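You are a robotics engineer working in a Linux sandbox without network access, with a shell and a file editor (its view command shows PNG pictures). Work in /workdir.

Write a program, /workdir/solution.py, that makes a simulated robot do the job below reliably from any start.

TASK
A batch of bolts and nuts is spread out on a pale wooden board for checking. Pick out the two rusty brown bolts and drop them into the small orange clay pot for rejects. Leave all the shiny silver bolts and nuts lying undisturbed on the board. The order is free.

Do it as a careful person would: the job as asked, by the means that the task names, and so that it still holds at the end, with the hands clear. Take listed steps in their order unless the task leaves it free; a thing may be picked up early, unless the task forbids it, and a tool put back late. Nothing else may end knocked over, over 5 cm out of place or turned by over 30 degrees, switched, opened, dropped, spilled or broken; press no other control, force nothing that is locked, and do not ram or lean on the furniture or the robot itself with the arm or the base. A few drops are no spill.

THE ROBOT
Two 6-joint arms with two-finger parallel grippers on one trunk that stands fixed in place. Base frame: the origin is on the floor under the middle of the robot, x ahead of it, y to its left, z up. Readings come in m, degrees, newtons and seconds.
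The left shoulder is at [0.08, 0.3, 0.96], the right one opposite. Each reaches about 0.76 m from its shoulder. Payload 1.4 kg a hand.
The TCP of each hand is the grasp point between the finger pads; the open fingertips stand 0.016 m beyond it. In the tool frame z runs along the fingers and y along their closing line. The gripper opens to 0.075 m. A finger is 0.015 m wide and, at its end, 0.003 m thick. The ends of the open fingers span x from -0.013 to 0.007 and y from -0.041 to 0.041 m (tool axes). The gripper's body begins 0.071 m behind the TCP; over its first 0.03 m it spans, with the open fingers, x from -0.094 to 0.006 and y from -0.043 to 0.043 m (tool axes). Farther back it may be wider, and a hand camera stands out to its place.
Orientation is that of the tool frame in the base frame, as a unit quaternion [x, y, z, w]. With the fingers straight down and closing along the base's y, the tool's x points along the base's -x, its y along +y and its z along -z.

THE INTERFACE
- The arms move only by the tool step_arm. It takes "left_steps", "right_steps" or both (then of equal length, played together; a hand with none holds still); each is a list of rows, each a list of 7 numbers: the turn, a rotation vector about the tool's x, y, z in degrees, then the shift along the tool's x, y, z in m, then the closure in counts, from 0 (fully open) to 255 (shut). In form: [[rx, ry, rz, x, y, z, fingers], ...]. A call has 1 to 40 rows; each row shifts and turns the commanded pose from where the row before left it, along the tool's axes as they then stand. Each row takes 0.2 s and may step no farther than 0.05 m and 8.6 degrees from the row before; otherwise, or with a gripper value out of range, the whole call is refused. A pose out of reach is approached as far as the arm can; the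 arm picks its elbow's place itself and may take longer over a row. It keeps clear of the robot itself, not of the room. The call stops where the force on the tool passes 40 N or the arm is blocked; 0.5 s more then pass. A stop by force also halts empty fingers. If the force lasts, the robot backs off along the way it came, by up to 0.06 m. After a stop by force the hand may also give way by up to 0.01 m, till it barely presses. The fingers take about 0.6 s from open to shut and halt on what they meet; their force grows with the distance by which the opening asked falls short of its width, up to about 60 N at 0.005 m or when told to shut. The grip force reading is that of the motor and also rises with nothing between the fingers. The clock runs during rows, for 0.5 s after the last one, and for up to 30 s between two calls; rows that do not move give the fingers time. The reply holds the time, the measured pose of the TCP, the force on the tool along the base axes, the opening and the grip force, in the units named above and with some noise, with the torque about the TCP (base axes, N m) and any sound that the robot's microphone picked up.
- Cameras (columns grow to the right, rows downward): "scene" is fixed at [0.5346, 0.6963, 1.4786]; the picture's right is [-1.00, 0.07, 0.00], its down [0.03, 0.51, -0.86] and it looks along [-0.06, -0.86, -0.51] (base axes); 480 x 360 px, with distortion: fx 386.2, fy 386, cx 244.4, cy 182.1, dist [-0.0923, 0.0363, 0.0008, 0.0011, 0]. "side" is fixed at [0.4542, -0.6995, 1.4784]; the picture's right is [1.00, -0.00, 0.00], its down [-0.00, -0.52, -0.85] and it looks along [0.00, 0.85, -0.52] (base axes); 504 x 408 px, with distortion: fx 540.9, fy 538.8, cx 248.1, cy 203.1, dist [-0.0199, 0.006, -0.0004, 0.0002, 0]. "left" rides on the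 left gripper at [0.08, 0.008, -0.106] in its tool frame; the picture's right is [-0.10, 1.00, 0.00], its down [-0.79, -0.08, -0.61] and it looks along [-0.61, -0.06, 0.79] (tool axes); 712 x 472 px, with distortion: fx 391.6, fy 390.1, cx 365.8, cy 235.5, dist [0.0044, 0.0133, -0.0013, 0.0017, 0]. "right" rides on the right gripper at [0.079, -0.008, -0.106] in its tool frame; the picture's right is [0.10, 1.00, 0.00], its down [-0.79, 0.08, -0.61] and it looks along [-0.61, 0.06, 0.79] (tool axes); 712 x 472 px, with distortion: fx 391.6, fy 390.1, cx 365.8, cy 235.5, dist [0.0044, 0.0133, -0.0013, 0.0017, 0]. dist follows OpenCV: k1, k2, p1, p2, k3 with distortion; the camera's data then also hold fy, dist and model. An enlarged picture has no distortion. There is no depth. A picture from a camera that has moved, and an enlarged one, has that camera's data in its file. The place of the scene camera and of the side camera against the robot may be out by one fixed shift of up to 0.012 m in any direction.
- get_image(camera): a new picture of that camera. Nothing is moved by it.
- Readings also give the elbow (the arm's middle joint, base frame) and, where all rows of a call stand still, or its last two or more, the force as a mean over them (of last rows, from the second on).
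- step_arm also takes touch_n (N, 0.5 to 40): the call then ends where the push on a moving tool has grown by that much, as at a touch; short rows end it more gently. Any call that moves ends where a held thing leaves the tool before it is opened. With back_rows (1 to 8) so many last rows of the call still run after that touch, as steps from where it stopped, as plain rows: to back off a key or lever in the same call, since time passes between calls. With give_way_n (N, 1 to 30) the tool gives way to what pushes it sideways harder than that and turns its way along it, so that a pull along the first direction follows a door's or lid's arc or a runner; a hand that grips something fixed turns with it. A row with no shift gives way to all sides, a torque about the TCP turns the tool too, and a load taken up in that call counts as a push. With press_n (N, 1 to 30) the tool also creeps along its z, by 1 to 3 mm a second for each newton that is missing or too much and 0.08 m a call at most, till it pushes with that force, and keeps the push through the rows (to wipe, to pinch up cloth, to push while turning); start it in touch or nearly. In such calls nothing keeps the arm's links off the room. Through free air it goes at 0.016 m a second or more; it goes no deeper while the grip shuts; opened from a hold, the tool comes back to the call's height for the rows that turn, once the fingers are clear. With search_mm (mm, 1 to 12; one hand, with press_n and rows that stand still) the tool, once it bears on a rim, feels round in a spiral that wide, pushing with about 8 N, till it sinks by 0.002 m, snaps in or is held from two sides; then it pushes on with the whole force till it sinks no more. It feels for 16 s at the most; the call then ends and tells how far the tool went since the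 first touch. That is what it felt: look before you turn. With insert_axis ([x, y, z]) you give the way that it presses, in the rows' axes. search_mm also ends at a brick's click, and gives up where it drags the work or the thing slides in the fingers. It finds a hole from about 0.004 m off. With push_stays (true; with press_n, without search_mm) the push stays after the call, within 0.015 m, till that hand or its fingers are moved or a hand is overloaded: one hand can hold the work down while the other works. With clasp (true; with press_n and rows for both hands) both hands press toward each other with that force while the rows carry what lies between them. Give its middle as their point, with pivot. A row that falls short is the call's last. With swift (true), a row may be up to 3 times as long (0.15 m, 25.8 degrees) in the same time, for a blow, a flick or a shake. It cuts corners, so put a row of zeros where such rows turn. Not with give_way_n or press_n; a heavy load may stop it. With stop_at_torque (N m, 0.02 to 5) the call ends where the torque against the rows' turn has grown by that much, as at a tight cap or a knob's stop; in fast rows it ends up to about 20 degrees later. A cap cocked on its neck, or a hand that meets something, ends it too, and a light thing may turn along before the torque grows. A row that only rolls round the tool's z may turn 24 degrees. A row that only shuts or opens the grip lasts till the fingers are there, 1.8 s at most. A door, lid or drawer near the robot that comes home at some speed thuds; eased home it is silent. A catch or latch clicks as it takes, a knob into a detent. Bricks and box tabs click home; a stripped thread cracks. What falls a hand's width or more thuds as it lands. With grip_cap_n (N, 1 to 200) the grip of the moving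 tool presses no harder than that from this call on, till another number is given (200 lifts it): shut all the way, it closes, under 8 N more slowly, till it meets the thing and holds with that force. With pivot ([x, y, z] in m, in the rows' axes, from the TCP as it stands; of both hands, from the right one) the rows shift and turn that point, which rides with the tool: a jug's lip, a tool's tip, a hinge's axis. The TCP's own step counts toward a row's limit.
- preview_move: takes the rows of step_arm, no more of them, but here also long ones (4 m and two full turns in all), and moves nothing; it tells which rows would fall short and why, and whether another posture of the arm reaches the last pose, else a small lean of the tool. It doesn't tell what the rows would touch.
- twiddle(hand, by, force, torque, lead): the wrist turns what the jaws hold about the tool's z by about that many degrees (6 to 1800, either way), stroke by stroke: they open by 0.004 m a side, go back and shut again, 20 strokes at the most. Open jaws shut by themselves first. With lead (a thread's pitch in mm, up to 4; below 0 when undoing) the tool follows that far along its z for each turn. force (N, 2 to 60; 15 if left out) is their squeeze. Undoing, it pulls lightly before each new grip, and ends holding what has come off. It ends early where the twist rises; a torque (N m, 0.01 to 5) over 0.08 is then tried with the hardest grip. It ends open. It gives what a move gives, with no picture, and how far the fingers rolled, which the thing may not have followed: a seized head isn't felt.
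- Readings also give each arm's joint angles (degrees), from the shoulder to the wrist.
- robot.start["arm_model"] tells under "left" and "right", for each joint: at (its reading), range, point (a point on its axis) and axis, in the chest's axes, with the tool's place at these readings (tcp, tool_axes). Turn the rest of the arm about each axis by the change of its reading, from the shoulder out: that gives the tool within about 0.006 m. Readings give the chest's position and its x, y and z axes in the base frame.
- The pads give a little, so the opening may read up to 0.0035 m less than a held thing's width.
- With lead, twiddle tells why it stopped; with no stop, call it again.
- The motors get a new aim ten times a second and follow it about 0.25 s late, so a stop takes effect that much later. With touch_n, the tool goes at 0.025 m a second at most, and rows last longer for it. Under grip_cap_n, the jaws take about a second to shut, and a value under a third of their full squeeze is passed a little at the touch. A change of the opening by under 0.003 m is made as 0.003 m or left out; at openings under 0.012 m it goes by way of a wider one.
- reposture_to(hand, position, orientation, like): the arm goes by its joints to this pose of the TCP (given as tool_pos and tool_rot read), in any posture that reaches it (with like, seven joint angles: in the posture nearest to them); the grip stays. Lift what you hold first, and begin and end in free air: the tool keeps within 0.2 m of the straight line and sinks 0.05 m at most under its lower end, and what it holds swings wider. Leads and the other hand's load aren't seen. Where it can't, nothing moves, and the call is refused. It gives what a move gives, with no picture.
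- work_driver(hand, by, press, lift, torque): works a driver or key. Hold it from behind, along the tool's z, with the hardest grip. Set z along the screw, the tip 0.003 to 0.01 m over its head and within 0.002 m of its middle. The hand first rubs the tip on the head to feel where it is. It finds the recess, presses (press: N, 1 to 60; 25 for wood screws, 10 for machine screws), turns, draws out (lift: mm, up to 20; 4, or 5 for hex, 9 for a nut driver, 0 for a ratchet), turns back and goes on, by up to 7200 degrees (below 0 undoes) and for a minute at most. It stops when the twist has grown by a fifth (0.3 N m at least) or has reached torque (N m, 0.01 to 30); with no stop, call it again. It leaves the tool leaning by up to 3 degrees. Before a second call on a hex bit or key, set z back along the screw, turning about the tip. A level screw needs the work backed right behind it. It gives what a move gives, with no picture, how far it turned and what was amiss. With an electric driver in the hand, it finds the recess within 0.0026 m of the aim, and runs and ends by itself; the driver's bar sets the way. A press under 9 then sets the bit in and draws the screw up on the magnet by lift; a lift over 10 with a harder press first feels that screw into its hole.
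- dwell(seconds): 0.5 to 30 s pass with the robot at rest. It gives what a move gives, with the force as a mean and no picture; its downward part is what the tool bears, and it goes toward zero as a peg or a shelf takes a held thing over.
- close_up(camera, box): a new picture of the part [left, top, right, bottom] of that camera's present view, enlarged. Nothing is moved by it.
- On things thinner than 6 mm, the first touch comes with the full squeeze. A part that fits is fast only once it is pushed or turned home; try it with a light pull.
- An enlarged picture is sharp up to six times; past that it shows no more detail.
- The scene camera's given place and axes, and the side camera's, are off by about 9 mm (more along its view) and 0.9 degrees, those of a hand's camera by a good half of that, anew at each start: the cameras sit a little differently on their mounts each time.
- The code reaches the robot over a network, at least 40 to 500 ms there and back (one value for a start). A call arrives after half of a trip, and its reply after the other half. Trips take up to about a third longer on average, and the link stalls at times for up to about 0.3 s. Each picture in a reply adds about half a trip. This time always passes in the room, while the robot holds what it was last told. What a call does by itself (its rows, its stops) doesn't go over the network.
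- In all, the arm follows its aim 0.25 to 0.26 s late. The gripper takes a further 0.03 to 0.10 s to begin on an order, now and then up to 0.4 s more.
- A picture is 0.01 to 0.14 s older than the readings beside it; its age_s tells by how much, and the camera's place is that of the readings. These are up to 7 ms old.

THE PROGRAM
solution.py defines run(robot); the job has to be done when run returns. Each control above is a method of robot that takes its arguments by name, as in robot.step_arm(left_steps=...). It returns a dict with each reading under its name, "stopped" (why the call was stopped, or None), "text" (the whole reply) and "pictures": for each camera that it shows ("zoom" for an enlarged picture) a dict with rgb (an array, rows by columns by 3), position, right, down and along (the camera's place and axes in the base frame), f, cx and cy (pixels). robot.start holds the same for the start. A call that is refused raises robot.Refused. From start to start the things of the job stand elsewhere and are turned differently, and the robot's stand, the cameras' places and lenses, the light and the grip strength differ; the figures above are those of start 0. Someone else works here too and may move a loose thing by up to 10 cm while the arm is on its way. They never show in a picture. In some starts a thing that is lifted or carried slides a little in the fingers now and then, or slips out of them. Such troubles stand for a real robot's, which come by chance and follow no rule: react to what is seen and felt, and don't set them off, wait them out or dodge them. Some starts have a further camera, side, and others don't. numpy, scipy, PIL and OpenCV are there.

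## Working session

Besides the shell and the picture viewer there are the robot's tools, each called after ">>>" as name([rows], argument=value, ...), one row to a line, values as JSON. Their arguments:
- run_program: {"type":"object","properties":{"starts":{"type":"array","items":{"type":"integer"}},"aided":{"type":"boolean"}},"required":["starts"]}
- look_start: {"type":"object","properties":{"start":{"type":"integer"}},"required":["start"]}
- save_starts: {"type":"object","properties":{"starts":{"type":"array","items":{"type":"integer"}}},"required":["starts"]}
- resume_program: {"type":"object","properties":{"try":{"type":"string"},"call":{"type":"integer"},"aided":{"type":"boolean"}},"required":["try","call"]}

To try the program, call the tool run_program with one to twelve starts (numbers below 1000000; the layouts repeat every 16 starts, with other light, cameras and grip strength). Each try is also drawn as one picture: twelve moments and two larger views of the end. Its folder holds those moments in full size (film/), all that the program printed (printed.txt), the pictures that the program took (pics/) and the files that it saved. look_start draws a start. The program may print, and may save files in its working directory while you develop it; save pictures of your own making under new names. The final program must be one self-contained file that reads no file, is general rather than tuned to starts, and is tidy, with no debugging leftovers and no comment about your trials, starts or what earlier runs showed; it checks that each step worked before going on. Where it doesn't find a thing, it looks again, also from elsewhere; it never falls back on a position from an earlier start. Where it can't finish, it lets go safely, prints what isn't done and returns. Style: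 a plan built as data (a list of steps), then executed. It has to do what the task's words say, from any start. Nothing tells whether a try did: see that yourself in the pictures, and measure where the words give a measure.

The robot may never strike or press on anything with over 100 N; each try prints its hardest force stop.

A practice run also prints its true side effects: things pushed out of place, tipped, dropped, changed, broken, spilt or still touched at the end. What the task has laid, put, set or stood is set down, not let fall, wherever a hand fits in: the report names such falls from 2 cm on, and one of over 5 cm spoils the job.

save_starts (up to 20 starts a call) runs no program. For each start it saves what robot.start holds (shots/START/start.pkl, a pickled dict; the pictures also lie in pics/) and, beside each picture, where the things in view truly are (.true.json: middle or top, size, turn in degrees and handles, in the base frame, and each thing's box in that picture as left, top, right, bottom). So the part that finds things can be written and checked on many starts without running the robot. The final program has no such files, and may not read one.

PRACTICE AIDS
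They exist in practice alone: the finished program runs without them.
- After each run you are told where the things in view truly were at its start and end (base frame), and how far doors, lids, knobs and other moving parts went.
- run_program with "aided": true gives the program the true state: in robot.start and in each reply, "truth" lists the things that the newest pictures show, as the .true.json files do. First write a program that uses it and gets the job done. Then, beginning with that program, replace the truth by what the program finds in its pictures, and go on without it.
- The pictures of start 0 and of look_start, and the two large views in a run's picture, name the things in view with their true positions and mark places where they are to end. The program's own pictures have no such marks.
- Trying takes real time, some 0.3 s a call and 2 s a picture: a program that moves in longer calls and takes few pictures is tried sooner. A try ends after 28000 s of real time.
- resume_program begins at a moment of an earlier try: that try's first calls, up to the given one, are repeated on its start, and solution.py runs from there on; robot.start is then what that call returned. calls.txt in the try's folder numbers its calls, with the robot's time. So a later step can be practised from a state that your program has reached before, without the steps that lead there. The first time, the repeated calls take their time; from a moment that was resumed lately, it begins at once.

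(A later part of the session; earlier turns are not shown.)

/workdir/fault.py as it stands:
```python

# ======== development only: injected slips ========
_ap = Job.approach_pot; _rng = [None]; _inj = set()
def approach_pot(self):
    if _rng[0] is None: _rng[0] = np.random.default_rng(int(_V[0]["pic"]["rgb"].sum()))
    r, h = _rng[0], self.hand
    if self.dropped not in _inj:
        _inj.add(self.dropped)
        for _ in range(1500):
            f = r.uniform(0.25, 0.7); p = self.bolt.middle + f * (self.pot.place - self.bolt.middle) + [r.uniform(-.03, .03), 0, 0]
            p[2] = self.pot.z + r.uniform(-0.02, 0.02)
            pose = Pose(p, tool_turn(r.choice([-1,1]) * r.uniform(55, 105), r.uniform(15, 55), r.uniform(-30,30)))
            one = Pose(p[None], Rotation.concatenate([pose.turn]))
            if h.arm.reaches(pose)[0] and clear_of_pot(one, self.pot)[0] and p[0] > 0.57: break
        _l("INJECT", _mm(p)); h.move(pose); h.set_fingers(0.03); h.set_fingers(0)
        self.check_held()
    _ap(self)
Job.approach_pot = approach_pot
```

```bash
cd /workdir && wc -l main.py tail.py fault.py && sed -n 1,430p main.py
```

```text
  953 main.py
   62 tail.py
   18 fault.py
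 1033 total
"""Pick the rusty bolts off the board and drop them into the clay pot.

The hand cameras find bolts and pot by colour and place them by fitting their silhouettes.
Plans are lists of steps, built from what is seen and felt; a step that fails its check
ends its plan, and the next one starts from a fresh look. Units: metres and degrees.
"""
import itertools
from collections import namedtuple

import cv2
import numpy as np
from scipy.ndimage import map_coordinates
from scipy.optimize import least_squares
from scipy.spatial.transform import Rotation

# The job
BOLT_COUNT = 2
MAX_DETOURS = 12            # failed checks and hand-overs, after which it gives up
WORK_HEIGHT = 0.88          # rough height of a workbench; the pictures refine it

# The things
HEAD_RADIUS, HEAD_THICKNESS, SHANK_RADIUS = 0.0103, 0.0053, 0.0055
HEAD_RISE = 0.0099          # middle of a lying bolt's head above its support
POT_HEIGHT, POT_RADIUS = 0.0805, 0.0468

# The hand; all poses are those of the fingertips' corner on the camera's side
TIP = np.array([0.006, 0.0, 0.016])
CAMERA = np.array([0.08, 0.0, -0.106]) - TIP
HULL = np.array([CAMERA, *itertools.product([0], [-0.018, 0.018], [0, -0.04]),
                 *itertools.product([0, -0.05, -0.1], [-0.043, 0, 0.043], [-0.087])])
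FULL_OPENING = 0.075
UP = np.array([0.0, 0.0, 1.0])
HOVER = (0.007, 0.045)      # how far behind and above a grasp the fingers are lined up

# Redness above that of the bench
RUST_RED, CLAY_RED, PLASTIC_RED = 0.15, 0.25, 0.62

# Viewpoints as (azimuth toward the other arm, radius from the shoulder, height, tilt)
CLEAR_OF_BENCH = (0, 0.34, 0.96, 10)
PARKED = (-30, 0.38, 1.08, 28)
CALIBRATION_VIEWS = [(0, 0.36, 1.02, 20), (12, 0.36, 1.04, 22), (-12, 0.36, 1.02, 20),
                     (22, 0.36, 1.02, 20), (-25, 0.36, 1.02, 20)]
SURVEY_VIEWS = [(12, 0.38, 1.08, 28), (28, 0.40, 1.08, 28), (-14, 0.38, 1.08, 28), (10, 0.32, 1.04, 20)]
HAND_OVER_VIEWS = [(32, 0.42, 1.07, 30), (42, 0.42, 1.07, 30), (20, 0.38, 1.07, 26)]

Pose = namedtuple("Pose", "tip turn")
Grasp = namedtuple("Grasp", "pose heading tilt opening lead cost", defaults=[0.025, 0.0, 0.0])
Step = namedtuple("Step", "action arguments", defaults=[()])


class Setback(Exception):
    """A step did not pass its check."""


# ---------------------------------------------------------------- geometry

def direction(heading):
    """Level unit vector(s) with that heading."""
    angle = np.radians(heading)
    return np.stack([np.cos(angle), np.sin(angle), np.zeros_like(angle)], axis=-1)


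def azimuth(vector):
    return np.degrees(np.arctan2(vector[1], vector[0]))


def wrapped(angle):
    return (angle + 180) % 360 - 180


def tool_turn(heading, tilt, lean=0.0):
    """Fingers tilted from straight down toward the heading, and leant sideways."""
    angles = np.stack(np.broadcast_arrays(heading, lean, 180 - np.asarray(tilt)), axis=-1)
    return Rotation.from_euler("ZXY", angles, degrees=True)


class Arm:
    """Kinematics of one arm, for many poses at once."""

    ELBOW = 2
    SEED = np.radians([0, 45, 70, 25, 90, 0])

    def __init__(self, model, chest, chest_axes):
        joints = [i for i, axis in enumerate(model["axis"]) if any(axis)]
        axes = np.array(model["axis"])[joints] @ chest_axes
        self.axes = axes / np.linalg.norm(axes, axis=1, keepdims=True)
        self.points = np.array(model["point"])[joints] @ chest_axes + chest
        self.home = np.radians(model["at"])[joints]
        self.ranges = np.array(model["range"], float)[joints]
        self.tool = Rotation.from_matrix((np.array(model["tool_axes"]) @ chest_axes).T)
        self.tip = np.array(model["tcp"]) @ chest_axes + chest + self.tool.apply(TIP)
        self.base = self.points[0] * [1, 1, 0]

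    def forward(self, angles):
        """The poses at these joint angles, with each joint's point and axis."""
        turn, shift = Rotation.identity(len(angles)), np.zeros((len(angles), 3))
        points, axes = [], []
        for point, axis, change in zip(self.points, self.axes, (angles - self.home).T):
            points.append(turn.apply(point) + shift)
            axes.append(turn.apply(axis))
            turn = turn * Rotation.from_rotvec(np.outer(change, axis))
            shift = points[-1] - turn.apply(point)
        return Pose(turn.apply(self.tip) + shift, turn * self.tool), np.stack(points, 1), np.stack(axes, 1)

    def joint_step(self, angles, poses, turn_weight, reluctance):
        """One damped least-squares step toward the poses, and the error that it starts from."""
        now, points, axes = self.forward(angles)
        error = np.hstack([poses.tip - now.tip, turn_weight * (poses.turn * now.turn.inv()).as_rotvec()])
        effect = np.concatenate([np.cross(axes, now.tip[:, None] - points), turn_weight * axes], axis=2)
        normal = effect @ effect.transpose(0, 2, 1) + np.eye(6) * np.square(reluctance)
        return np.linalg.solve(normal, effect @ error[..., None])[..., 0], np.linalg.norm(error, axis=1)

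    def solve(self, poses, margin=0.5, least_elbow=26):
        """Joint angles for the poses, and whether each is reached within the margins."""
        low, high = self.ranges[:, 0] + margin, self.ranges[:, 1] - margin
        low[self.ELBOW] = least_elbow
        angles = np.tile(self.SEED, (len(np.atleast_2d(poses.tip)), 1))
        for _ in range(24):
            step, error = self.joint_step(angles, poses, 0.2, 0.003)
            step /= np.maximum(1, np.abs(step).max(axis=1, keepdims=True) / 0.3)
            angles = np.clip(angles + step, np.radians(low), np.radians(high))
        return angles, error < 3e-4

    def reaches(self, poses):
        """Whether each pose is reached with room left for corrections."""
        return self.solve(poses, margin=7, least_elbow=38)[1]

    def nudged(self, pose, offset):
        """The pose with its tip shifted a little, sparing the shoulder, whose friction spoils small steps."""
        angles, goal = self.solve(pose)[0], Pose(pose.tip + offset, pose.turn)
        for _ in range(2):
            angles += self.joint_step(angles, goal, 0.01, [0.003, 0.1, 0.003, 0.003, 0.1, 0.1])[0]
        tips, turns = self.forward(angles)[0]
        return Pose(tips[0], turns[0])

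    def path(self, start, goal, pace):
        """Eased poses from start to goal: straight where the joints allow, else by the joints."""
        swing = (start.turn.inv() * goal.turn).as_rotvec()
        count = max(np.linalg.norm(goal.tip - start.tip) / pace, np.degrees(np.linalg.norm(swing)) / 4.5)
        share = (1 - np.cos(np.linspace(0, np.pi, int(min(count, 36)) + 2)))[:, None] / 2
        poses = Pose(start.tip + share * (goal.tip - start.tip), start.turn * Rotation.from_rotvec(share * swing))
        angles, reached = self.solve(poses)
        if not reached[-1]:
            raise Setback("the pose is out of reach")
        if reached.all() or not reached[0]:
            return poses
        return self.forward(angles[0] + share * (angles[-1] - angles[0]))[0]


# ---------------------------------------------------------------- seeing

class View:
    """One picture with its camera; shift corrects the camera's place, in its own axes.

    Colours are log(R/G), "red", and log(G/B), "yellow", above those of the bench, so a cast drops out.
    """

    def __init__(self, picture, shift, bench_colour):
        self.axes = np.array([picture["right"], picture["down"], picture["along"]], float)
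        self.origin = np.array(picture["position"]) + shift @ self.axes
        self.focal = np.array([picture["f"], picture.get("fy", picture["f"])])
        self.centre = np.array([picture["cx"], picture["cy"]])
        self.dist = np.array(picture.get("dist", np.zeros(5)), float)
        self.rgb = cv2.GaussianBlur(np.float32(picture["rgb"]), (0, 0), 0.7) + 4
        self.colour = np.log(self.rgb[..., :2] / self.rgb[..., 1:])
        self.red, self.yellow = np.moveaxis(self.colour - bench_colour, -1, 0)
        self.silver = (self.red < -0.1) & (self.yellow < -0.27)
        self.bare_bench = (np.abs(self.red) < 0.08) & (np.abs(self.yellow) < 0.1)
        self.pale_wood = (np.abs(self.red) < 0.1) & (self.yellow < -0.08) & ~self.silver

    def project(self, points):
        local = (points - self.origin) @ self.axes.T
        depth = np.maximum(local[..., 2], 0.01)
        x, y = local[..., 0] / depth, local[..., 1] / depth
        k1, k2, p1, p2, k3 = self.dist
        r2 = np.minimum(x * x + y * y, 2.0)
        radial = 1 + r2 * (k1 + r2 * (k2 + r2 * k3))
        return np.stack([x * radial + 2 * p1 * x * y + p2 * (r2 + 2 * x * x),
                         y * radial + 2 * p2 * x * y + p1 * (r2 + 2 * y * y)], axis=-1) * self.focal + self.centre

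    def ray(self, pixel):
        flat = cv2.undistortPoints(((pixel - self.centre) / self.focal).reshape(1, 1, 2), np.eye(3), self.dist)
        return np.append(flat, 1.0) @ self.axes

    def on_mask(self, mask, points):
        """Whether each point appears on the mask."""
        columns, rows = np.moveaxis(self.project(points), -1, 0)
        return map_coordinates(np.uint8(mask), [rows, columns], order=0) > 0

    def share_shown(self, thing):
        """The share of the thing's corners that lie within the picture."""
        return self.on_mask(np.ones_like(self.red), np.vstack(thing.parts())).mean()

    def silhouette(self, parts, grow=0):
        """Mask of the convex parts as the camera would see them."""
        mask = np.zeros(self.red.shape, np.uint8)
        for part in parts:
            cv2.fillConvexPoly(mask, cv2.convexHull(np.int32(self.project(part).round())), 1)
        return grown(mask, grow)

    def outlines(self, level, least_area, hidden=False):
        """Sub-pixel outlines of the patches redder than level, without their hidden stretches."""
        hidden = grown(self.red > PLASTIC_RED, 3) | hidden
        count, labels, stats, _ = cv2.connectedComponentsWithStats(np.uint8((self.red > level) & ~hidden))
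        unsure = np.pad(grown(hidden, 2)[2:-2, 2:-2], 2, constant_values=True)
        for label in range(1, count):
            left, top, width, height, area = stats[label]
            if area < least_area:
                continue
            left, top = max(left - 7, 0), max(top - 7, 0)
            window = np.s_[top:top + height + 14, left:left + width + 14]
            patch, red = labels[window] == label, self.red[window]
            around = min(np.percentile(red[grown(patch, 6) & ~grown(patch, 3)], 70), 0.08)
            edge = around + 0.4 * (np.percentile(red[patch], 60) - around)
            fine = cv2.resize(np.where(grown(patch, 2), red - edge, -0.1), None, fx=4, fy=4)
            contours = cv2.findContours(np.uint8(fine > 0), cv2.RETR_EXTERNAL, cv2.CHAIN_APPROX_NONE)[0]
            points = (max(contours, key=len)[:, 0] + 0.5) / 4 - 0.5 + [left, top]
            points = points[~unsure[np.int32(points[:, 1]), np.int32(points[:, 0])]]
            if len(points) > 100:
                yield points[np.linspace(0, len(points) - 1, 100).astype(int)]


def grown(mask, radius):
    return cv2.dilate(np.uint8(mask), np.ones((2 * radius + 1, 2 * radius + 1), np.uint8)) > 0


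def ring(radius, height, corners):
    angles = np.arange(corners) * 2 * np.pi / corners
    return np.stack([radius * np.cos(angles), radius * np.sin(angles), np.full(corners, height)], axis=1)


class Bolt(namedtuple("Bolt", "x y z yaw droop roll length")):
    """A lying hex bolt, placed by the middle of its head's top; yaw points along the shank."""

    HEAD = np.vstack([ring(HEAD_RADIUS, 0, 6), ring(HEAD_RADIUS, HEAD_THICKNESS, 6)])
    SHANK = ring(SHANK_RADIUS, 0, 12)

    @property
    def place(self):
        return np.array(self[:3])

    @property
    def middle(self):
        """The point of the support under the bolt's middle."""
        return self.place + direction(self.yaw) * self.length / 2 - HEAD_RISE * UP

    def parts(self):
        turn = Rotation.from_euler("ZYZ", [self.yaw, 90 + self.droop, self.roll], degrees=True).as_matrix()
        shank = np.vstack([self.SHANK + HEAD_THICKNESS * UP, self.SHANK + self.length * UP])
        return [part @ turn.T + self.place for part in (self.HEAD, shank)]


class Pot(namedtuple("Pot", "x y z lean_x lean_y")):
    """A flower pot, placed by the middle of its mouth."""

    BODY = np.vstack([ring(0.0305, -POT_HEIGHT, 32), ring(0.0423, -0.0145, 32)])
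    LIP = np.vstack([ring(POT_RADIUS, -0.0125, 32), ring(POT_RADIUS, 0, 32)])

    @property
    def place(self):
        return np.array(self[:3])

    def parts(self):
        turn = Rotation.from_rotvec([self.lean_x, self.lean_y, 0], degrees=True).as_matrix()
        return [part @ turn.T + self.place for part in (self.BODY, self.LIP)]


def gaps(view, outline, thing):
    """Signed distance in pixels of each outline point from the thing's silhouette."""
    distances = []
    for part in thing.parts():
        pixels = view.project(part)
        hull = pixels[cv2.convexHull(np.float32(pixels), returnPoints=False)[:, 0]]
        normals = (np.roll(hull, -1, axis=0) - hull)[:, ::-1] * [1, -1]
        normals /= np.linalg.norm(normals, axis=1, keepdims=True) + 1e-12
        distances.append((outline @ normals.T - (hull * normals).sum(axis=1)).max(axis=1))
    return np.min(distances, axis=0)


def fitted(view, outline, start, prior, spread, softness):
    """The (cost, thing) that best explains the outline, given prior values and their spreads."""
    def thing_at(deviation):
        return type(start)(*(np.array(prior) + deviation * spread))

    def misfit(deviation):
        gap = gaps(view, outline, thing_at(deviation))
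        return np.append(np.sign(gap) * softness * np.sqrt(np.log1p((gap / softness) ** 2)), deviation)

    result = least_squares(misfit, (np.array(start) - prior) / spread, ftol=1e-3, max_nfev=25)
    return result.cost, thing_at(result.x)


def onto_outline(view, outline, thing):
    """The thing shifted so that it appears where the outline is, and as large."""
    points = np.vstack(thing.parts())
    line = view.ray((outline.min(axis=0) + outline.max(axis=0)) / 2)
    body = points - (points.min(axis=0) + points.max(axis=0)) / 2
    size = np.linalg.norm(np.ptp(view.project(body + view.origin + 0.25 * line), axis=0))
    depth = 0.25 * size / np.linalg.norm(np.ptp(outline, axis=0))
    place = thing.place + body[0] - points[0] + view.origin + depth * line
    return thing._replace(x=place[0], y=place[1], z=place[2])


def explains(view, outline, thing, level, hidden=False):
    """Whether the thing's silhouette follows the outline and is mostly of its colour."""
    inside = view.silhouette(thing.parts()) & ~np.asarray(hidden)
    on_edge = np.abs(gaps(view, outline, thing)) < 1.0 + np.ptp(outline, axis=0).max() / 100
    return on_edge.mean() > 0.55 and inside.any() and (view.red[inside] > level).mean() > 0.6


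def looks_rusty(view, bolt):
    """Whether the bolt is wholly in the picture, rust-coloured and lying on wood."""
    if view.share_shown(bolt) < 1:
        return False
    inside = view.silhouette(bolt.parts())
    around = grown(inside, 6) & ~grown(inside, 3)
    wood = (np.abs(view.red[around]) < RUST_RED) & (view.yellow[around] > -0.3)
    return np.median(view.red[inside]) < 0.42 and -0.24 < np.median(view.yellow[inside]) < 0.08 and wood.mean() > 0.3


def looks_like_pot(view, outline, pot, hidden):
    """Whether the pot stands upright at about the bench's height and has the colour of clay."""
    if abs(pot.z - POT_HEIGHT - WORK_HEIGHT) > 0.06 or np.hypot(pot.lean_x, pot.lean_y) > 12:
        return False
    inside = view.silhouette(pot.parts()) & ~np.asarray(hidden)
    return (explains(view, outline, pot, CLAY_RED, hidden) and 0.33 < np.median(view.red[inside]) < 0.52
            and -0.2 < np.median(view.yellow[inside]) < 0.06 and (view.red[inside] > PLASTIC_RED).mean() < 0.16)


def find_pot(view, expected=None, hidden=False):
    """The pot, or None. A pot that is half out of the picture counts only near where it is expected."""
    plain = Pot(0, 0, WORK_HEIGHT + POT_HEIGHT, 0, 0)
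    trials, found = [], []
    for outline in view.outlines(CLAY_RED, 1200, hidden):
        start = onto_outline(view, outline, plain)
        trials.append((outline, start, plain._replace(x=start.x, y=start.y), 0.1))
    if expected:
        points = np.vstack(expected.parts())
        elsewhere = ~view.silhouette([1.5 * points - 0.5 * points.mean(axis=0)])
        trials += [(outline, expected, expected._replace(lean_x=0, lean_y=0), 0.02)
                   for outline in view.outlines(CLAY_RED, 1200, elsewhere | hidden)]
    for outline, pot, prior, spread in trials:
        for softness in (5.0, 0.7):
            cost, pot = fitted(view, outline, pot, prior, [spread, spread, 0.02, 3, 3], softness)
        near = expected and np.linalg.norm(pot.place - expected.place) < 0.035
        if (near or view.share_shown(pot) > 0.5) and looks_like_pot(view, outline, pot, hidden):
            found.append((not near, cost, pot))
    return min(found)[-1] if found else None


def find_bolts(view, pot):
    """All rusty bolts that lie at about the bench's height, outside the pot."""
    hidden = view.silhouette(pot.parts(), 3) if pot else False
    plain = Bolt(0, 0, WORK_HEIGHT + 0.02, 0, 5, 0, 0.06)
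    spread = [0.1, 0.1, 0.02, 90, 3, 60, 0.005]
    bolts = []
    for outline in view.outlines(RUST_RED, 70, hidden):
        starts = [onto_outline(view, outline, plain._replace(yaw=yaw)) for yaw in range(0, 360, 30)]
        starts.sort(key=lambda start: np.abs(gaps(view, outline, start)).mean())
        fits = [fitted(view, outline, start, start._replace(z=plain.z), spread, 3.0) for start in starts[:5]]
        rough = min(fits)[1]
        prior = plain._replace(x=rough.x, y=rough.y, yaw=rough.yaw)
        bolt = min(fitted(view, outline, rough._replace(roll=roll), prior, spread, 0.6) for roll in (0, 30))[1]
        if (abs(bolt.z - plain.z) < 0.06 and abs(bolt.length - plain.length) < 0.02
                and explains(view, outline, bolt, RUST_RED, hidden) and looks_rusty(view, bolt)):
            bolts.append(bolt)
    return bolts


def follow_bolt(view, bolt, pot):
    """A known bolt as placed by this closer view, or None if it isn't there."""
    hidden = view.silhouette(pot.parts()) & (view.red > CLAY_RED) & ~view.silhouette(bolt.parts(), 12)
    spread = [0.02, 0.02, 0.02, 5, 3, 30, 0.003]
    outlines = list(view.outlines(RUST_RED, 300, hidden))
    if not outlines:
        return None
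    outline = min(outlines, key=lambda points: np.abs(gaps(view, points, bolt)).mean())
    fits = []
    for start in (bolt, onto_outline(view, outline, bolt)):
        rough = fitted(view, outline, start, bolt, spread, 5.0)[1]
        fits += [fitted(view, outline, rough._replace(roll=rough.roll + roll), bolt, spread, 0.6) for roll in (0, 30)]
    seen = min(fits)[1]
    if np.linalg.norm(seen.place - bolt.place) < 0.025 and explains(view, outline, seen, RUST_RED, hidden):
        return seen
    return None


def colour_of_bench(views):
    """The colour of the bench, the yellowest of the large surfaces in front of the robot."""
    points = np.mgrid[0.52:0.72:0.005, -0.6:0.6:0.005, 0:1].reshape(3, -1).T + WORK_HEIGHT * UP
    colours = []
    for view in views:
        columns, rows = np.int32(view.project(points[view.on_mask(np.ones_like(view.red), points)])).T
        colours.append(view.colour[rows, columns])
    colours = np.vstack(colours)
    colour = np.median(colours[colours[:, 1] > np.median(colours[:, 1])], axis=0)
    for _ in range(4):
        distances = np.linalg.norm(colours - colour, axis=1)
        colour = colours[distances < distances.min() + 0.07].mean(axis=0)
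    return colour


def find_fingertip(view, pose, opening, side):
    """The pixel of one fingertip's inner corner, and how clearly the finger's edges show."""
    corners = np.array([[-0.0016, 0.0066, -0.016], [0, 0.0024, 0], [0, 0, 0], [-0.009, 0, 0.0015]])
    pixels = view.project(pose.turn.apply((corners + [0, opening / 2, 0]) * [1, side, 1]) + pose.tip)
    slope_down, slope_right = np.gradient(np.sqrt(view.rgb[..., 0]))
    edges = []
    for begin, end in zip(pixels, pixels[1:]):
        outward = (end - begin)[::-1] * [1, -1] / np.linalg.norm(end - begin)
        outward *= np.sign(outward @ (begin - pixels.mean(axis=0)))
        contrast = np.clip(slope_right * outward[0] + slope_down * outward[1], -1, 2)
        edges.append((contrast, np.linspace(begin, end, 16)))
    best = np.zeros(2)
    for span, step in ((45, 1.0), (4, 0.25)):
        offsets = best + step * np.mgrid[-span:span + 1, -span:span + 1].reshape(2, -1).T
        scores = np.vstack([map_coordinates(contrast, (points + offsets[:, None]).T[::-1], order=1)
                            for contrast, points in edges]).mean(axis=0)
        best = offsets[scores.argmax()]
    return pixels[2] + best, scores.max()


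def camera_shift(view, pose, opening):
    """Where the camera sits against its given place, from the open fingertips; None if unclear."""
    tips = [find_fingertip(view, pose, opening, side) for side in (1, -1)]
    rays = np.array([view.ray(pixel) for pixel, _ in tips])
    span = pose.turn.apply([0, opening, 0])
    depths = np.linalg.lstsq((rays * [[1], [-1]]).T, span, rcond=None)[0]
    ends = rays * depths[:, None]
    shift = view.axes @ (pose.tip - ends.mean(axis=0) - view.origin)
```

```bash
cd /workdir && sed -n 430,900p main.py
```

```text
    shift = view.axes @ (pose.tip - ends.mean(axis=0) - view.origin)
    clear = min(score for _, score in tips) > 0.7 and np.linalg.norm(ends[0] - ends[1] - span) < 0.003
    return shift if clear and np.linalg.norm(shift) < 0.03 else None


# ---------------------------------------------------------------- moving

class Hand:
    """One arm with its gripper and camera. aim is the commanded pose, pose the measured one."""

    def __init__(self, robot, name):
        start = robot.start
        self.robot, self.name = robot, name
        self.arm = Arm(start["arm_model"][name], np.array(start["chest position"]), np.array(start["chest axes"]))
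        self.opening = FULL_OPENING
        self.shift, self.bench_colour, self.calibrated = np.zeros(3), np.zeros(2), False
        self.read(start)
        self.aim = self.pose

    def read(self, reply):
        turn = Rotation.from_quat(reply[self.name + "_tool_rot"])
        self.pose = Pose(np.array(reply[self.name + "_tool_pos"]) + turn.apply(TIP), turn)
        self.width = reply[self.name + "_grip_width"]

    @property
    def holding(self):
        return self.opening == 0 and self.width > 0.005

    def look(self):
        picture = self.robot.get_image(camera=self.name)["pictures"][self.name]
        return View(picture, self.shift, self.bench_colour)

    def play(self, motions):
        closure = round(255 * (1 - self.opening / FULL_OPENING))
        rows = [[*map(float, motion), closure] for motion in motions]
        try:
            reply = self.robot.step_arm(**{self.name + "_steps": rows})
        except self.robot.Refused as refusal:
            raise Setback(f"a move was refused: {refusal}") from refusal
        self.read(reply)
        if reply["stopped"] or any("out of reach" in key for key in reply):
            self.aim = self.pose
            raise Setback(f"the {self.name} arm stopped: {reply['stopped'] or 'out of reach'}")

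    def move(self, goal, pace=0.025):
        tips, turns = self.arm.path(self.aim, goal, pace)
        backward = turns[:-1].inv()
        shifts = backward.apply(np.diff(tips - turns.apply(TIP), axis=0))
        self.play([*np.hstack([(backward * turns[1:]).as_rotvec(degrees=True), shifts]), np.zeros(6)])
        self.aim = goal

    def shift_by(self, offset):
        self.move(Pose(self.aim.tip + offset, self.aim.turn), pace=0.015)

    def nudge(self, offset):
        self.move(self.arm.nudged(self.aim, offset), pace=0.008)

    def set_fingers(self, opening):
        self.opening = opening
        self.play(np.zeros((4, 6)))

    def settle(self, tip, heading, tolerance):
        """Correct the command till the tip is within the (ahead, sideways, up) tolerance."""
        frame = np.array([direction(heading), direction(heading + 90), UP])
        for _ in range(6):
            if (np.abs(frame @ (tip - self.pose.tip)) <= tolerance).all():
                return
            self.nudge(0.9 * (tip - self.pose.tip))
        if (np.abs(frame @ (tip - self.pose.tip)) > 2 * np.array(tolerance)).any():
            raise Setback("the hand does not settle")

    def lower_to(self, tip):
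        """Come down in gentle steps, not pressing on what is met; gives the height that is left."""
        unanswered = 0.0
        for _ in range(14):
            gap, height = tip - self.pose.tip, self.pose.tip[2]
            if gap[2] > -0.001 or unanswered > 0.009:
                break
            drop = np.clip(-0.75 * gap[2], 0.002, 0.013)
            self.nudge(gap * [0.6, 0.6, 0] * (gap[2] < -0.004) - drop * UP)
            unanswered = unanswered + drop if height - self.pose.tip[2] < 0.2 * drop else 0.0
        return self.pose.tip[2] - tip[2]

    def move_above(self, pose, rise, pace=0.015):
        """Go to the pose raised that much, and drawn toward the shoulder as far as the reach demands."""
        tips = pose.tip + rise * UP - np.outer(np.arange(0, 0.12, 0.01), direction(self.heading_to(pose.tip)))
        reached = self.arm.reaches(Pose(tips, pose.turn))
        self.move(Pose(tips[reached.argmax() if reached.any() else 4], pose.turn), pace)

    def hover_over(self, grasp):
        """Turn to the grasp well above the bench, then come down to just above it."""
        self.move_above(grasp.pose, 0.09, pace=0.02)
        self.move(Pose(grasp.pose.tip + hover_offset(grasp.heading, *HOVER), grasp.pose.turn), pace=0.012)

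    def go_to_viewpoint(self, inward, radius, height, tilt):
        heading = -np.sign(self.arm.base[1]) * inward
        self.move(Pose(self.arm.base + radius * direction(heading) + height * UP, tool_turn(heading, tilt)))

    def heading_to(self, place):
        return azimuth(place - self.arm.base)

    def steepest_pose(self, tip, heading, least_tilt, most_tilt, camera_floor=0.0):
        """The reachable pose with the least tilt, raised to keep the camera above its floor; or None."""
        turns = tool_turn(heading, np.arange(least_tilt, most_tilt + 1.0, 2))
        tips = tip + np.outer(np.maximum(0, camera_floor - tip[2] - turns.apply(CAMERA)[:, 2]), UP)
        reached = np.flatnonzero(self.arm.reaches(Pose(tips, turns)))
        return Pose(tips[reached[0]], turns[reached[0]]) if len(reached) else None


# ---------------------------------------------------------------- choosing poses

def hover_offset(heading, back, up):
    return up * UP - back * direction(heading)


def first_reachable(hand, poses, heading, order):
    """The first index in order whose pose the hand reaches, hovering too; or None."""
    for batch in np.array_split(order, len(order) // 400 + 1):
        for back, up in (HOVER, (0, 0)):
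            if len(batch):
                tips = poses.tip[batch] + hover_offset(heading[batch], back, up)
                batch = batch[hand.arm.reaches(Pose(tips, poses.turn[batch]))]
        if len(batch):
            return batch[0]
    return None


def clear_of_pot(poses, pot):
    """Whether the hand keeps off the pot in each pose."""
    points = poses.tip + np.array([poses.turn.apply(point) for point in HULL]) - pot.place
    return ((np.linalg.norm(points[..., :2], axis=-1) > POT_RADIUS + 0.015) | (points[..., 2] > 0.018)).all(axis=0)


def finger_crowding(view, tips, heading, opening):
    """The share of the fingers' room that silver parts take up, for each grasp."""
    along, across = direction(heading), direction(heading + 90)
    points = [tips + 0.005 * UP + ahead * along + side * (opening[:, None] / 2 + out) * across
              for ahead in (-0.016, -0.008, 0, 0.008) for side in (-1, 1) for out in (-0.004, 0.001, 0.005)]
    return view.on_mask(view.silver, np.array(points)).mean(axis=0)


def camera_crowding(view, poses, heading):
    """How nearly, from 0 to 1, each grasp from the side brings the camera down among the parts on the board."""
    offsets = poses.turn.apply(CAMERA)
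    beneath = poses.tip + offsets * [1, 1, 0] + ring(0.022, 0.006, 8)[:, None]
    lowness = np.clip((0.06 - offsets[:, 2]) / 0.02, 0, 1)
    return (np.abs(heading) > 25) * lowness * view.on_mask(view.pale_wood, beneath).mean(axis=0)


def grasp_tips(bolt, heading, tilt, lean, slide, opening):
    """Where the fingertips stand to take the shank clear of the head."""
    head_first = np.abs(wrapped(heading - bolt.yaw)) < 90
    along = slide + np.where(head_first, np.maximum(0.0135 + 0.0155 * np.tan(np.radians(tilt)), 0.022), 0.028)
    rise = np.abs(np.sin(np.radians(lean))) * (opening / 2 + 0.0025)
    aside = -np.tan(np.radians(lean)) * (rise - 0.0075)
    return (bolt.place + np.outer(along, direction(bolt.yaw)) + np.outer(rise - HEAD_RISE, UP)
            + aside[:, None] * direction(heading + 90))


def choose_grasp(hand, bolt, pot, view, failed_turns):
    """The cheapest grasp within reach, or None; its lead is how far the tips stand past the bolt's balance point."""
    tilts = [*range(0, 40, 5), *range(40, 57, 2)]
    options = itertools.product((0, 180), (0, -10, 10, -20, 20, -32, 32), tilts, (0, -12, 12, -22, 22), (0, 0.009))
    end, skew, tilt, lean, slide = np.array(list(options)).T
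    heading = wrapped(bolt.yaw + end + skew)
    opening = 0.025 + 0.00025 * np.abs(skew)
    poses = Pose(grasp_tips(bolt, heading, tilt, lean, slide, opening), tool_turn(heading, tilt, lean))
    cost = (np.abs(skew) / 7 + np.abs(lean) / 5 + np.maximum(tilt - 44, 0) / 3.5 + np.abs(tilt - 30) / 40
            + 60 * slide + 30 * finger_crowding(view, poses.tip, heading, opening)
            + 10 * camera_crowding(view, poses, heading))
    for turn in failed_turns:
        cost += 2.5 * np.exp(-np.degrees((poses.turn * turn.inv()).magnitude()) / 15)
    usable = clear_of_pot(poses, pot) & (np.abs(wrapped(heading - hand.heading_to(bolt.place))) < 100)
    best = first_reachable(hand, poses, heading, np.flatnonzero(usable)[cost[usable].argsort()])
    if best is None:
        return None
    lead = (poses.tip[best] - bolt.place - 0.35 * bolt.length * direction(bolt.yaw)) @ direction(heading[best])
    return Grasp(Pose(poses.tip[best], poses.turn[best]), heading[best], tilt[best], opening[best], lead, cost[best])


def inspection_pose(hand, bolt):
    heading = hand.heading_to(bolt.middle)
    return hand.steepest_pose(bolt.middle + hover_offset(heading, 0.08, 0.095), heading, 28, 60)


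def release_pose(hand, pot, grasp):
    """The bolt's low end over the middle of the pot, tilted up so that it goes in end first; or None."""
    heading, beyond = hand.heading_to(pot.place), 0.008 + 0.6 * grasp.lead
    poses = (hand.steepest_pose(pot.place + hover_offset(heading, short - beyond, 0.02), heading,
                                np.clip(grasp.tilt + 28, 74, 80), 88, camera_floor=pot.z - 0.02)
             for short in np.arange(0, 0.018, 0.004))
    return next(filter(None, poses), None)


def find_free_spot(view, pot, giver, taker):
    """A grasp on the bare bench that suits both hands, or None."""
    spots = np.mgrid[0.4:0.7:0.01, -0.25:0.25:0.015, 0:1].reshape(3, -1).T + (pot.z - POT_HEIGHT) * UP
    room = np.vstack([ring(radius, 0, 12) for radius in (0.012, 0.027, 0.045)] + [[-0.08, 0, 0]] * 3)
    free = view.on_mask(view.bare_bench, spots[:, None] + room).mean(axis=1) > 0.94
    spots = spots[free & (np.linalg.norm((spots - pot.place)[:, :2], axis=1) > POT_RADIUS + 0.06)]
    if not len(spots):
        return None
    own, other = (azimuth((spots - hand.arm.base).T) for hand in (giver, taker))
    for tilt, share in itertools.product((36, 42, 46, 50), (0.5, 0.3, 0.1)):
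        heading = own + share * (other - own)
        poses = Pose(spots, tool_turn(heading, tilt))
        farther = Pose(spots + 0.012 * direction(other), poses.turn)
        order = np.flatnonzero(clear_of_pot(poses, pot) & taker.arm.reaches(farther))
        best = first_reachable(giver, poses, heading, order)
        if best is not None:
            return Grasp(Pose(spots[best], poses.turn[best]), heading[best], tilt)
    return None


# ---------------------------------------------------------------- the job

class Job:
    """What is known of the work, the steps that do it, and the plans made of them."""

    def __init__(self, robot):
        self.hands = [Hand(robot, "left"), Hand(robot, "right")]
        self.hand = self.hands[0]
        self.bolt = self.pot = self.grasp = None
        self.spot = None            # where a held bolt can be laid down
        self.failures = []          # (hand, pose) of picks that came to nothing
        self.dropped = self.failed_drops = self.detours = 0
        self.pot_confirmed = False
        self.outcome = None

    @property
    def idle_hand(self):
        return next(hand for hand in self.hands if hand is not self.hand)

    # Plans

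    def next_plan(self):
        """The steps that the state of the work calls for."""
        uncalibrated = [hand for hand in self.hands if not hand.calibrated]
        if uncalibrated:
            return [Step(self.calibrate, (hand,)) for hand in uncalibrated]
        if not self.hand.holding:
            return self.plan_pick() if self.bolt else [Step(self.survey)]
        if not self.pot_confirmed:
            return [Step(self.approach_pot)]
        if self.failed_drops < 2 and release_pose(self.hand, self.pot, self.grasp):
            return [Step(self.hold_over_pot), Step(self.centre_over_pot), Step(self.release)]
        return [Step(self.choose_hand_over_spot), Step(self.lay_down)]

    def plan_pick(self):
        return [Step(self.idle_hand.go_to_viewpoint, PARKED),
                Step(self.inspect_bolt),
                Step(self.hover),
                Step(self.line_up),
                Step(self.straddle),
                Step(self.grip),
                Step(self.lift)]

    def plan_recovery(self):
        return [Step(self.note_setback), Step(self.rise_clear)]

    def plan_ending(self):
        if self.hand.holding:
            return [Step(self.lay_down), Step(self.hand.go_to_viewpoint, PARKED)]
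        return [Step(self.rise_clear)]

    # Looking around

    def calibrate(self, hand):
        """Raise the hand; learn its camera's true place and the bench's colour in it."""
        hand.go_to_viewpoint(*CLEAR_OF_BENCH)
        shifts, views = [], []
        for viewpoint in CALIBRATION_VIEWS:
            hand.go_to_viewpoint(*viewpoint)
            views.append(hand.look())
            shift = camera_shift(views[-1], hand.pose, hand.width)
            if shift is None:
                continue
            agreeing = [other for other in shifts if np.linalg.norm(other - shift) < 0.003]
            shifts = (agreeing or shifts) + [shift]
            if agreeing:
                break
        hand.shift = np.median(shifts or [hand.shift], axis=0)
        hand.bench_colour, hand.calibrated = colour_of_bench(views), True

    def survey(self):
        """Look over the bench and choose a bolt and a hand, or else settle the outcome."""
        pots, sightings = {}, []
        for viewpoint in SURVEY_VIEWS:
            for hand in (self.hand, self.idle_hand):
                hand.opening = FULL_OPENING
                hand.go_to_viewpoint(*viewpoint)
                view = hand.look()
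                pot = find_pot(view)
                sightings += [(hand, view, bolt) for bolt in find_bolts(view, pot)]
                if pot:
                    pots.setdefault(hand, pot)
            if pots and self.choose(sightings, pots):
                return
        if not pots:
            self.outcome = "Not done: the clay pot was not found."
        elif any(np.linalg.norm((bolt.place - hand.arm.base)[:2]) < 0.95 for hand, _, bolt in sightings):
            self.outcome = "Not done: a rusty bolt lies out of reach."
        elif self.dropped < BOLT_COUNT:
            self.outcome = f"Not sure: no more rusty bolts are seen, but only {self.dropped} went into the pot by hand."
        else:
            self.outcome = "Done: the rusty bolts are in the pot."

    def choose(self, sightings, pots):
        """Take on the easiest pair of bolt and hand; False if no bolt is near enough."""
        options = []
        for hand in self.hands:
            pot = pots.get(hand) or next(iter(pots.values()))
            for witness, view, bolt in sightings:
                if inspection_pose(hand, bolt) is None:
                    continue
                failed_turns = self.failed_turns(hand, bolt)
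                grasp = choose_grasp(hand, bolt, pot, view, failed_turns)
                cost = grasp.cost + 5 * (release_pose(hand, pot, grasp) is None) if grasp else 30
                options.append((cost + 2 * (witness is not hand) + 1.5 * len(failed_turns), hand, bolt, pot))
        if options:
            _, self.hand, self.bolt, self.pot = min(options, key=lambda option: option[0])
        return bool(options)

    def failed_turns(self, hand, bolt):
        """How the hand was turned each time that it failed at this place."""
        return [pose.turn for tried, pose in self.failures
                if tried is hand and np.linalg.norm((pose.tip - bolt.middle)[:2]) < 0.045]

    # Picking

    def inspect_bolt(self):
        """Look at the bolt from nearby, following it if it lies elsewhere, and choose the grasp."""
        hand = self.hand
        for _ in range(3):
            pose, expected = inspection_pose(hand, self.bolt), self.bolt.middle
            if pose is None:
                break
            hand.move(pose)
            view = hand.look()
            pot = find_pot(view, self.pot)
            bolts = find_bolts(view, pot)
            if not bolts:
                raise Setback("no rusty bolt lies there")
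            self.pot = pot or self.pot
            self.bolt = min(bolts, key=lambda bolt: np.linalg.norm(bolt.middle - expected))
            if np.linalg.norm(self.bolt.middle - expected) < 0.035:
                self.grasp = choose_grasp(hand, self.bolt, self.pot, view, self.failed_turns(hand, self.bolt))
                if self.grasp:
                    return
                break
        raise Setback(f"the {hand.name} hand cannot take the bolt")

    def track_bolt(self):
        """Look again and shift the grasp with the bolt."""
        bolt = follow_bolt(self.hand.look(), self.bolt, self.pot)
        if bolt is None or abs(bolt.yaw - self.bolt.yaw) > 10:
            raise Setback("the bolt is not where it was")
        tip, turn = self.grasp.pose
        self.grasp = self.grasp._replace(pose=Pose(tip + bolt.middle - self.bolt.middle, turn))
        self.bolt = bolt

    def hover(self):
        """Stand the fingers above the grasp, just wide enough for the shank."""
        self.hand.opening = self.grasp.opening
        self.hand.hover_over(self.grasp)
        self.track_bolt()

    def line_up(self):
        """Come as near as the camera still sees over the other parts, and look once more."""
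        hand, (tip, turn) = self.hand, self.grasp.pose
        tip = tip + max(0.024, 0.038 - turn.apply(CAMERA)[2]) * UP
        hand.shift_by((tip - hand.pose.tip) * UP)
        hand.settle(tip, self.grasp.heading, (0.004, 0.002, 0.004))
        self.track_bolt()

    def straddle(self):
        """Lower the open fingers on either side of the shank, to just above its support."""
        hand, tip = self.hand, self.grasp.pose.tip
        hand.shift_by((tip + 0.021 * UP - hand.pose.tip) * UP)
        hand.settle(tip + 0.02 * UP, self.grasp.heading, (0.003, 0.0015, 0.008))
        if hand.lower_to(tip + 0.0032 * UP) > 0.003:
            raise Setback("the fingers do not get down beside the bolt")

    def grip(self):
        hand = self.hand
        hand.set_fingers(0)
        if not hand.holding or hand.width > 0.023:
            hand.set_fingers(self.grasp.opening)
            raise Setback("the fingers did not close on the bolt")
        self.spot, self.pot_confirmed, self.failed_drops = self.grasp, False, 0

    def lift(self):
        hand, grasp = self.hand, self.grasp
        pose = Pose(grasp.pose.tip + hover_offset(grasp.heading, 0.008, 0), hand.aim.turn)
        for rise, pace in ((0.05, 0.008), (0.105, 0.015)):
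            hand.move_above(pose, rise, pace)
            self.check_held()

    def check_held(self):
        if not self.hand.holding:
            raise Setback("the bolt slipped out")

    # Delivering

    def look_at_pot(self):
        """Place the pot as the carrying hand sees it past its load; False if it is not in view."""
        hand, grasp = self.hand, self.grasp.pose
        self.check_held()
        view = hand.look()
        load = [(hand.pose.turn * grasp.turn.inv()).apply(part - grasp.tip) + hand.pose.tip
                for part in self.bolt.parts()]
        pot = find_pot(view, self.pot, view.silhouette(load, 14))
        self.pot, self.pot_confirmed = pot or self.pot, pot is not None
        return self.pot_confirmed

    def approach_pot(self):
        """Carry the bolt to just short of the pot and see where that stands now, from farther off if need be."""
        hand, place = self.hand, self.pot.place
        outward = hand.heading_to(place)
        on_the_way = np.clip(wrapped(azimuth(place - hand.pose.tip) - outward), -75, 75)
        for slant, nearest, up in ((on_the_way, 0.09, 0.065), (0, 0.12, 0.1), (0, 0.2, 0.12)):
            poses = (hand.steepest_pose(place + hover_offset(outward + slant, short, up), outward + slant / 4, 32, 58)
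                     for short in np.arange(nearest, 0.4, 0.025))
            pose = next(filter(None, poses), None)
            if pose:
                hand.move(pose, pace=0.02)
                if self.look_at_pot():
                    return
        self.lay_down()
        raise Setback("the pot is not where it was")

    def hold_over_pot(self):
        """Come over the pot with the camera above its rim, then down."""
        hand, heading = self.hand, self.hand.heading_to(self.pot.place)
        pose = release_pose(hand, self.pot, self.grasp)
        hand.move(Pose(pose.tip + hover_offset(heading, 0.012, 0.035), pose.turn), pace=0.012)
        hand.move(Pose(pose.tip + (hand.aim.tip - hand.pose.tip) / 2, pose.turn), pace=0.008)

    def centre_over_pot(self):
        """Correct the hand's place till the camera shows the bolt over the mouth."""
        hand = self.hand
        for _ in range(3):
            pose = self.look_at_pot() and release_pose(hand, self.pot, self.grasp)
            if not pose:
                break
            error = (pose.tip - hand.pose.tip) * [1, 1, 0]
            if np.linalg.norm(error) < 0.007:
                return
            if np.linalg.norm(error) > 0.025:
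                break
            hand.nudge(error)
        raise Setback("the pot is not under the bolt")

    def release(self):
        hand = self.hand
        hand.set_fingers(0.04)
        if hand.width < 0.03:
            raise Setback("the fingers did not open")
        self.dropped += 1
        self.bolt = None
        hand.shift_by(hover_offset(hand.heading_to(self.pot.place), 0.025, 0.07))

    def choose_hand_over_spot(self):
        """Find room on the bench from where the other hand can take the bolt; else it goes back where it lay."""
        self.detours += 1
        for viewpoint in HAND_OVER_VIEWS:
            self.hand.go_to_viewpoint(*viewpoint)
            self.check_held()
            spot = find_free_spot(self.hand.look(), self.pot, self.hand, self.idle_hand)
            if spot:
                self.spot = spot
```

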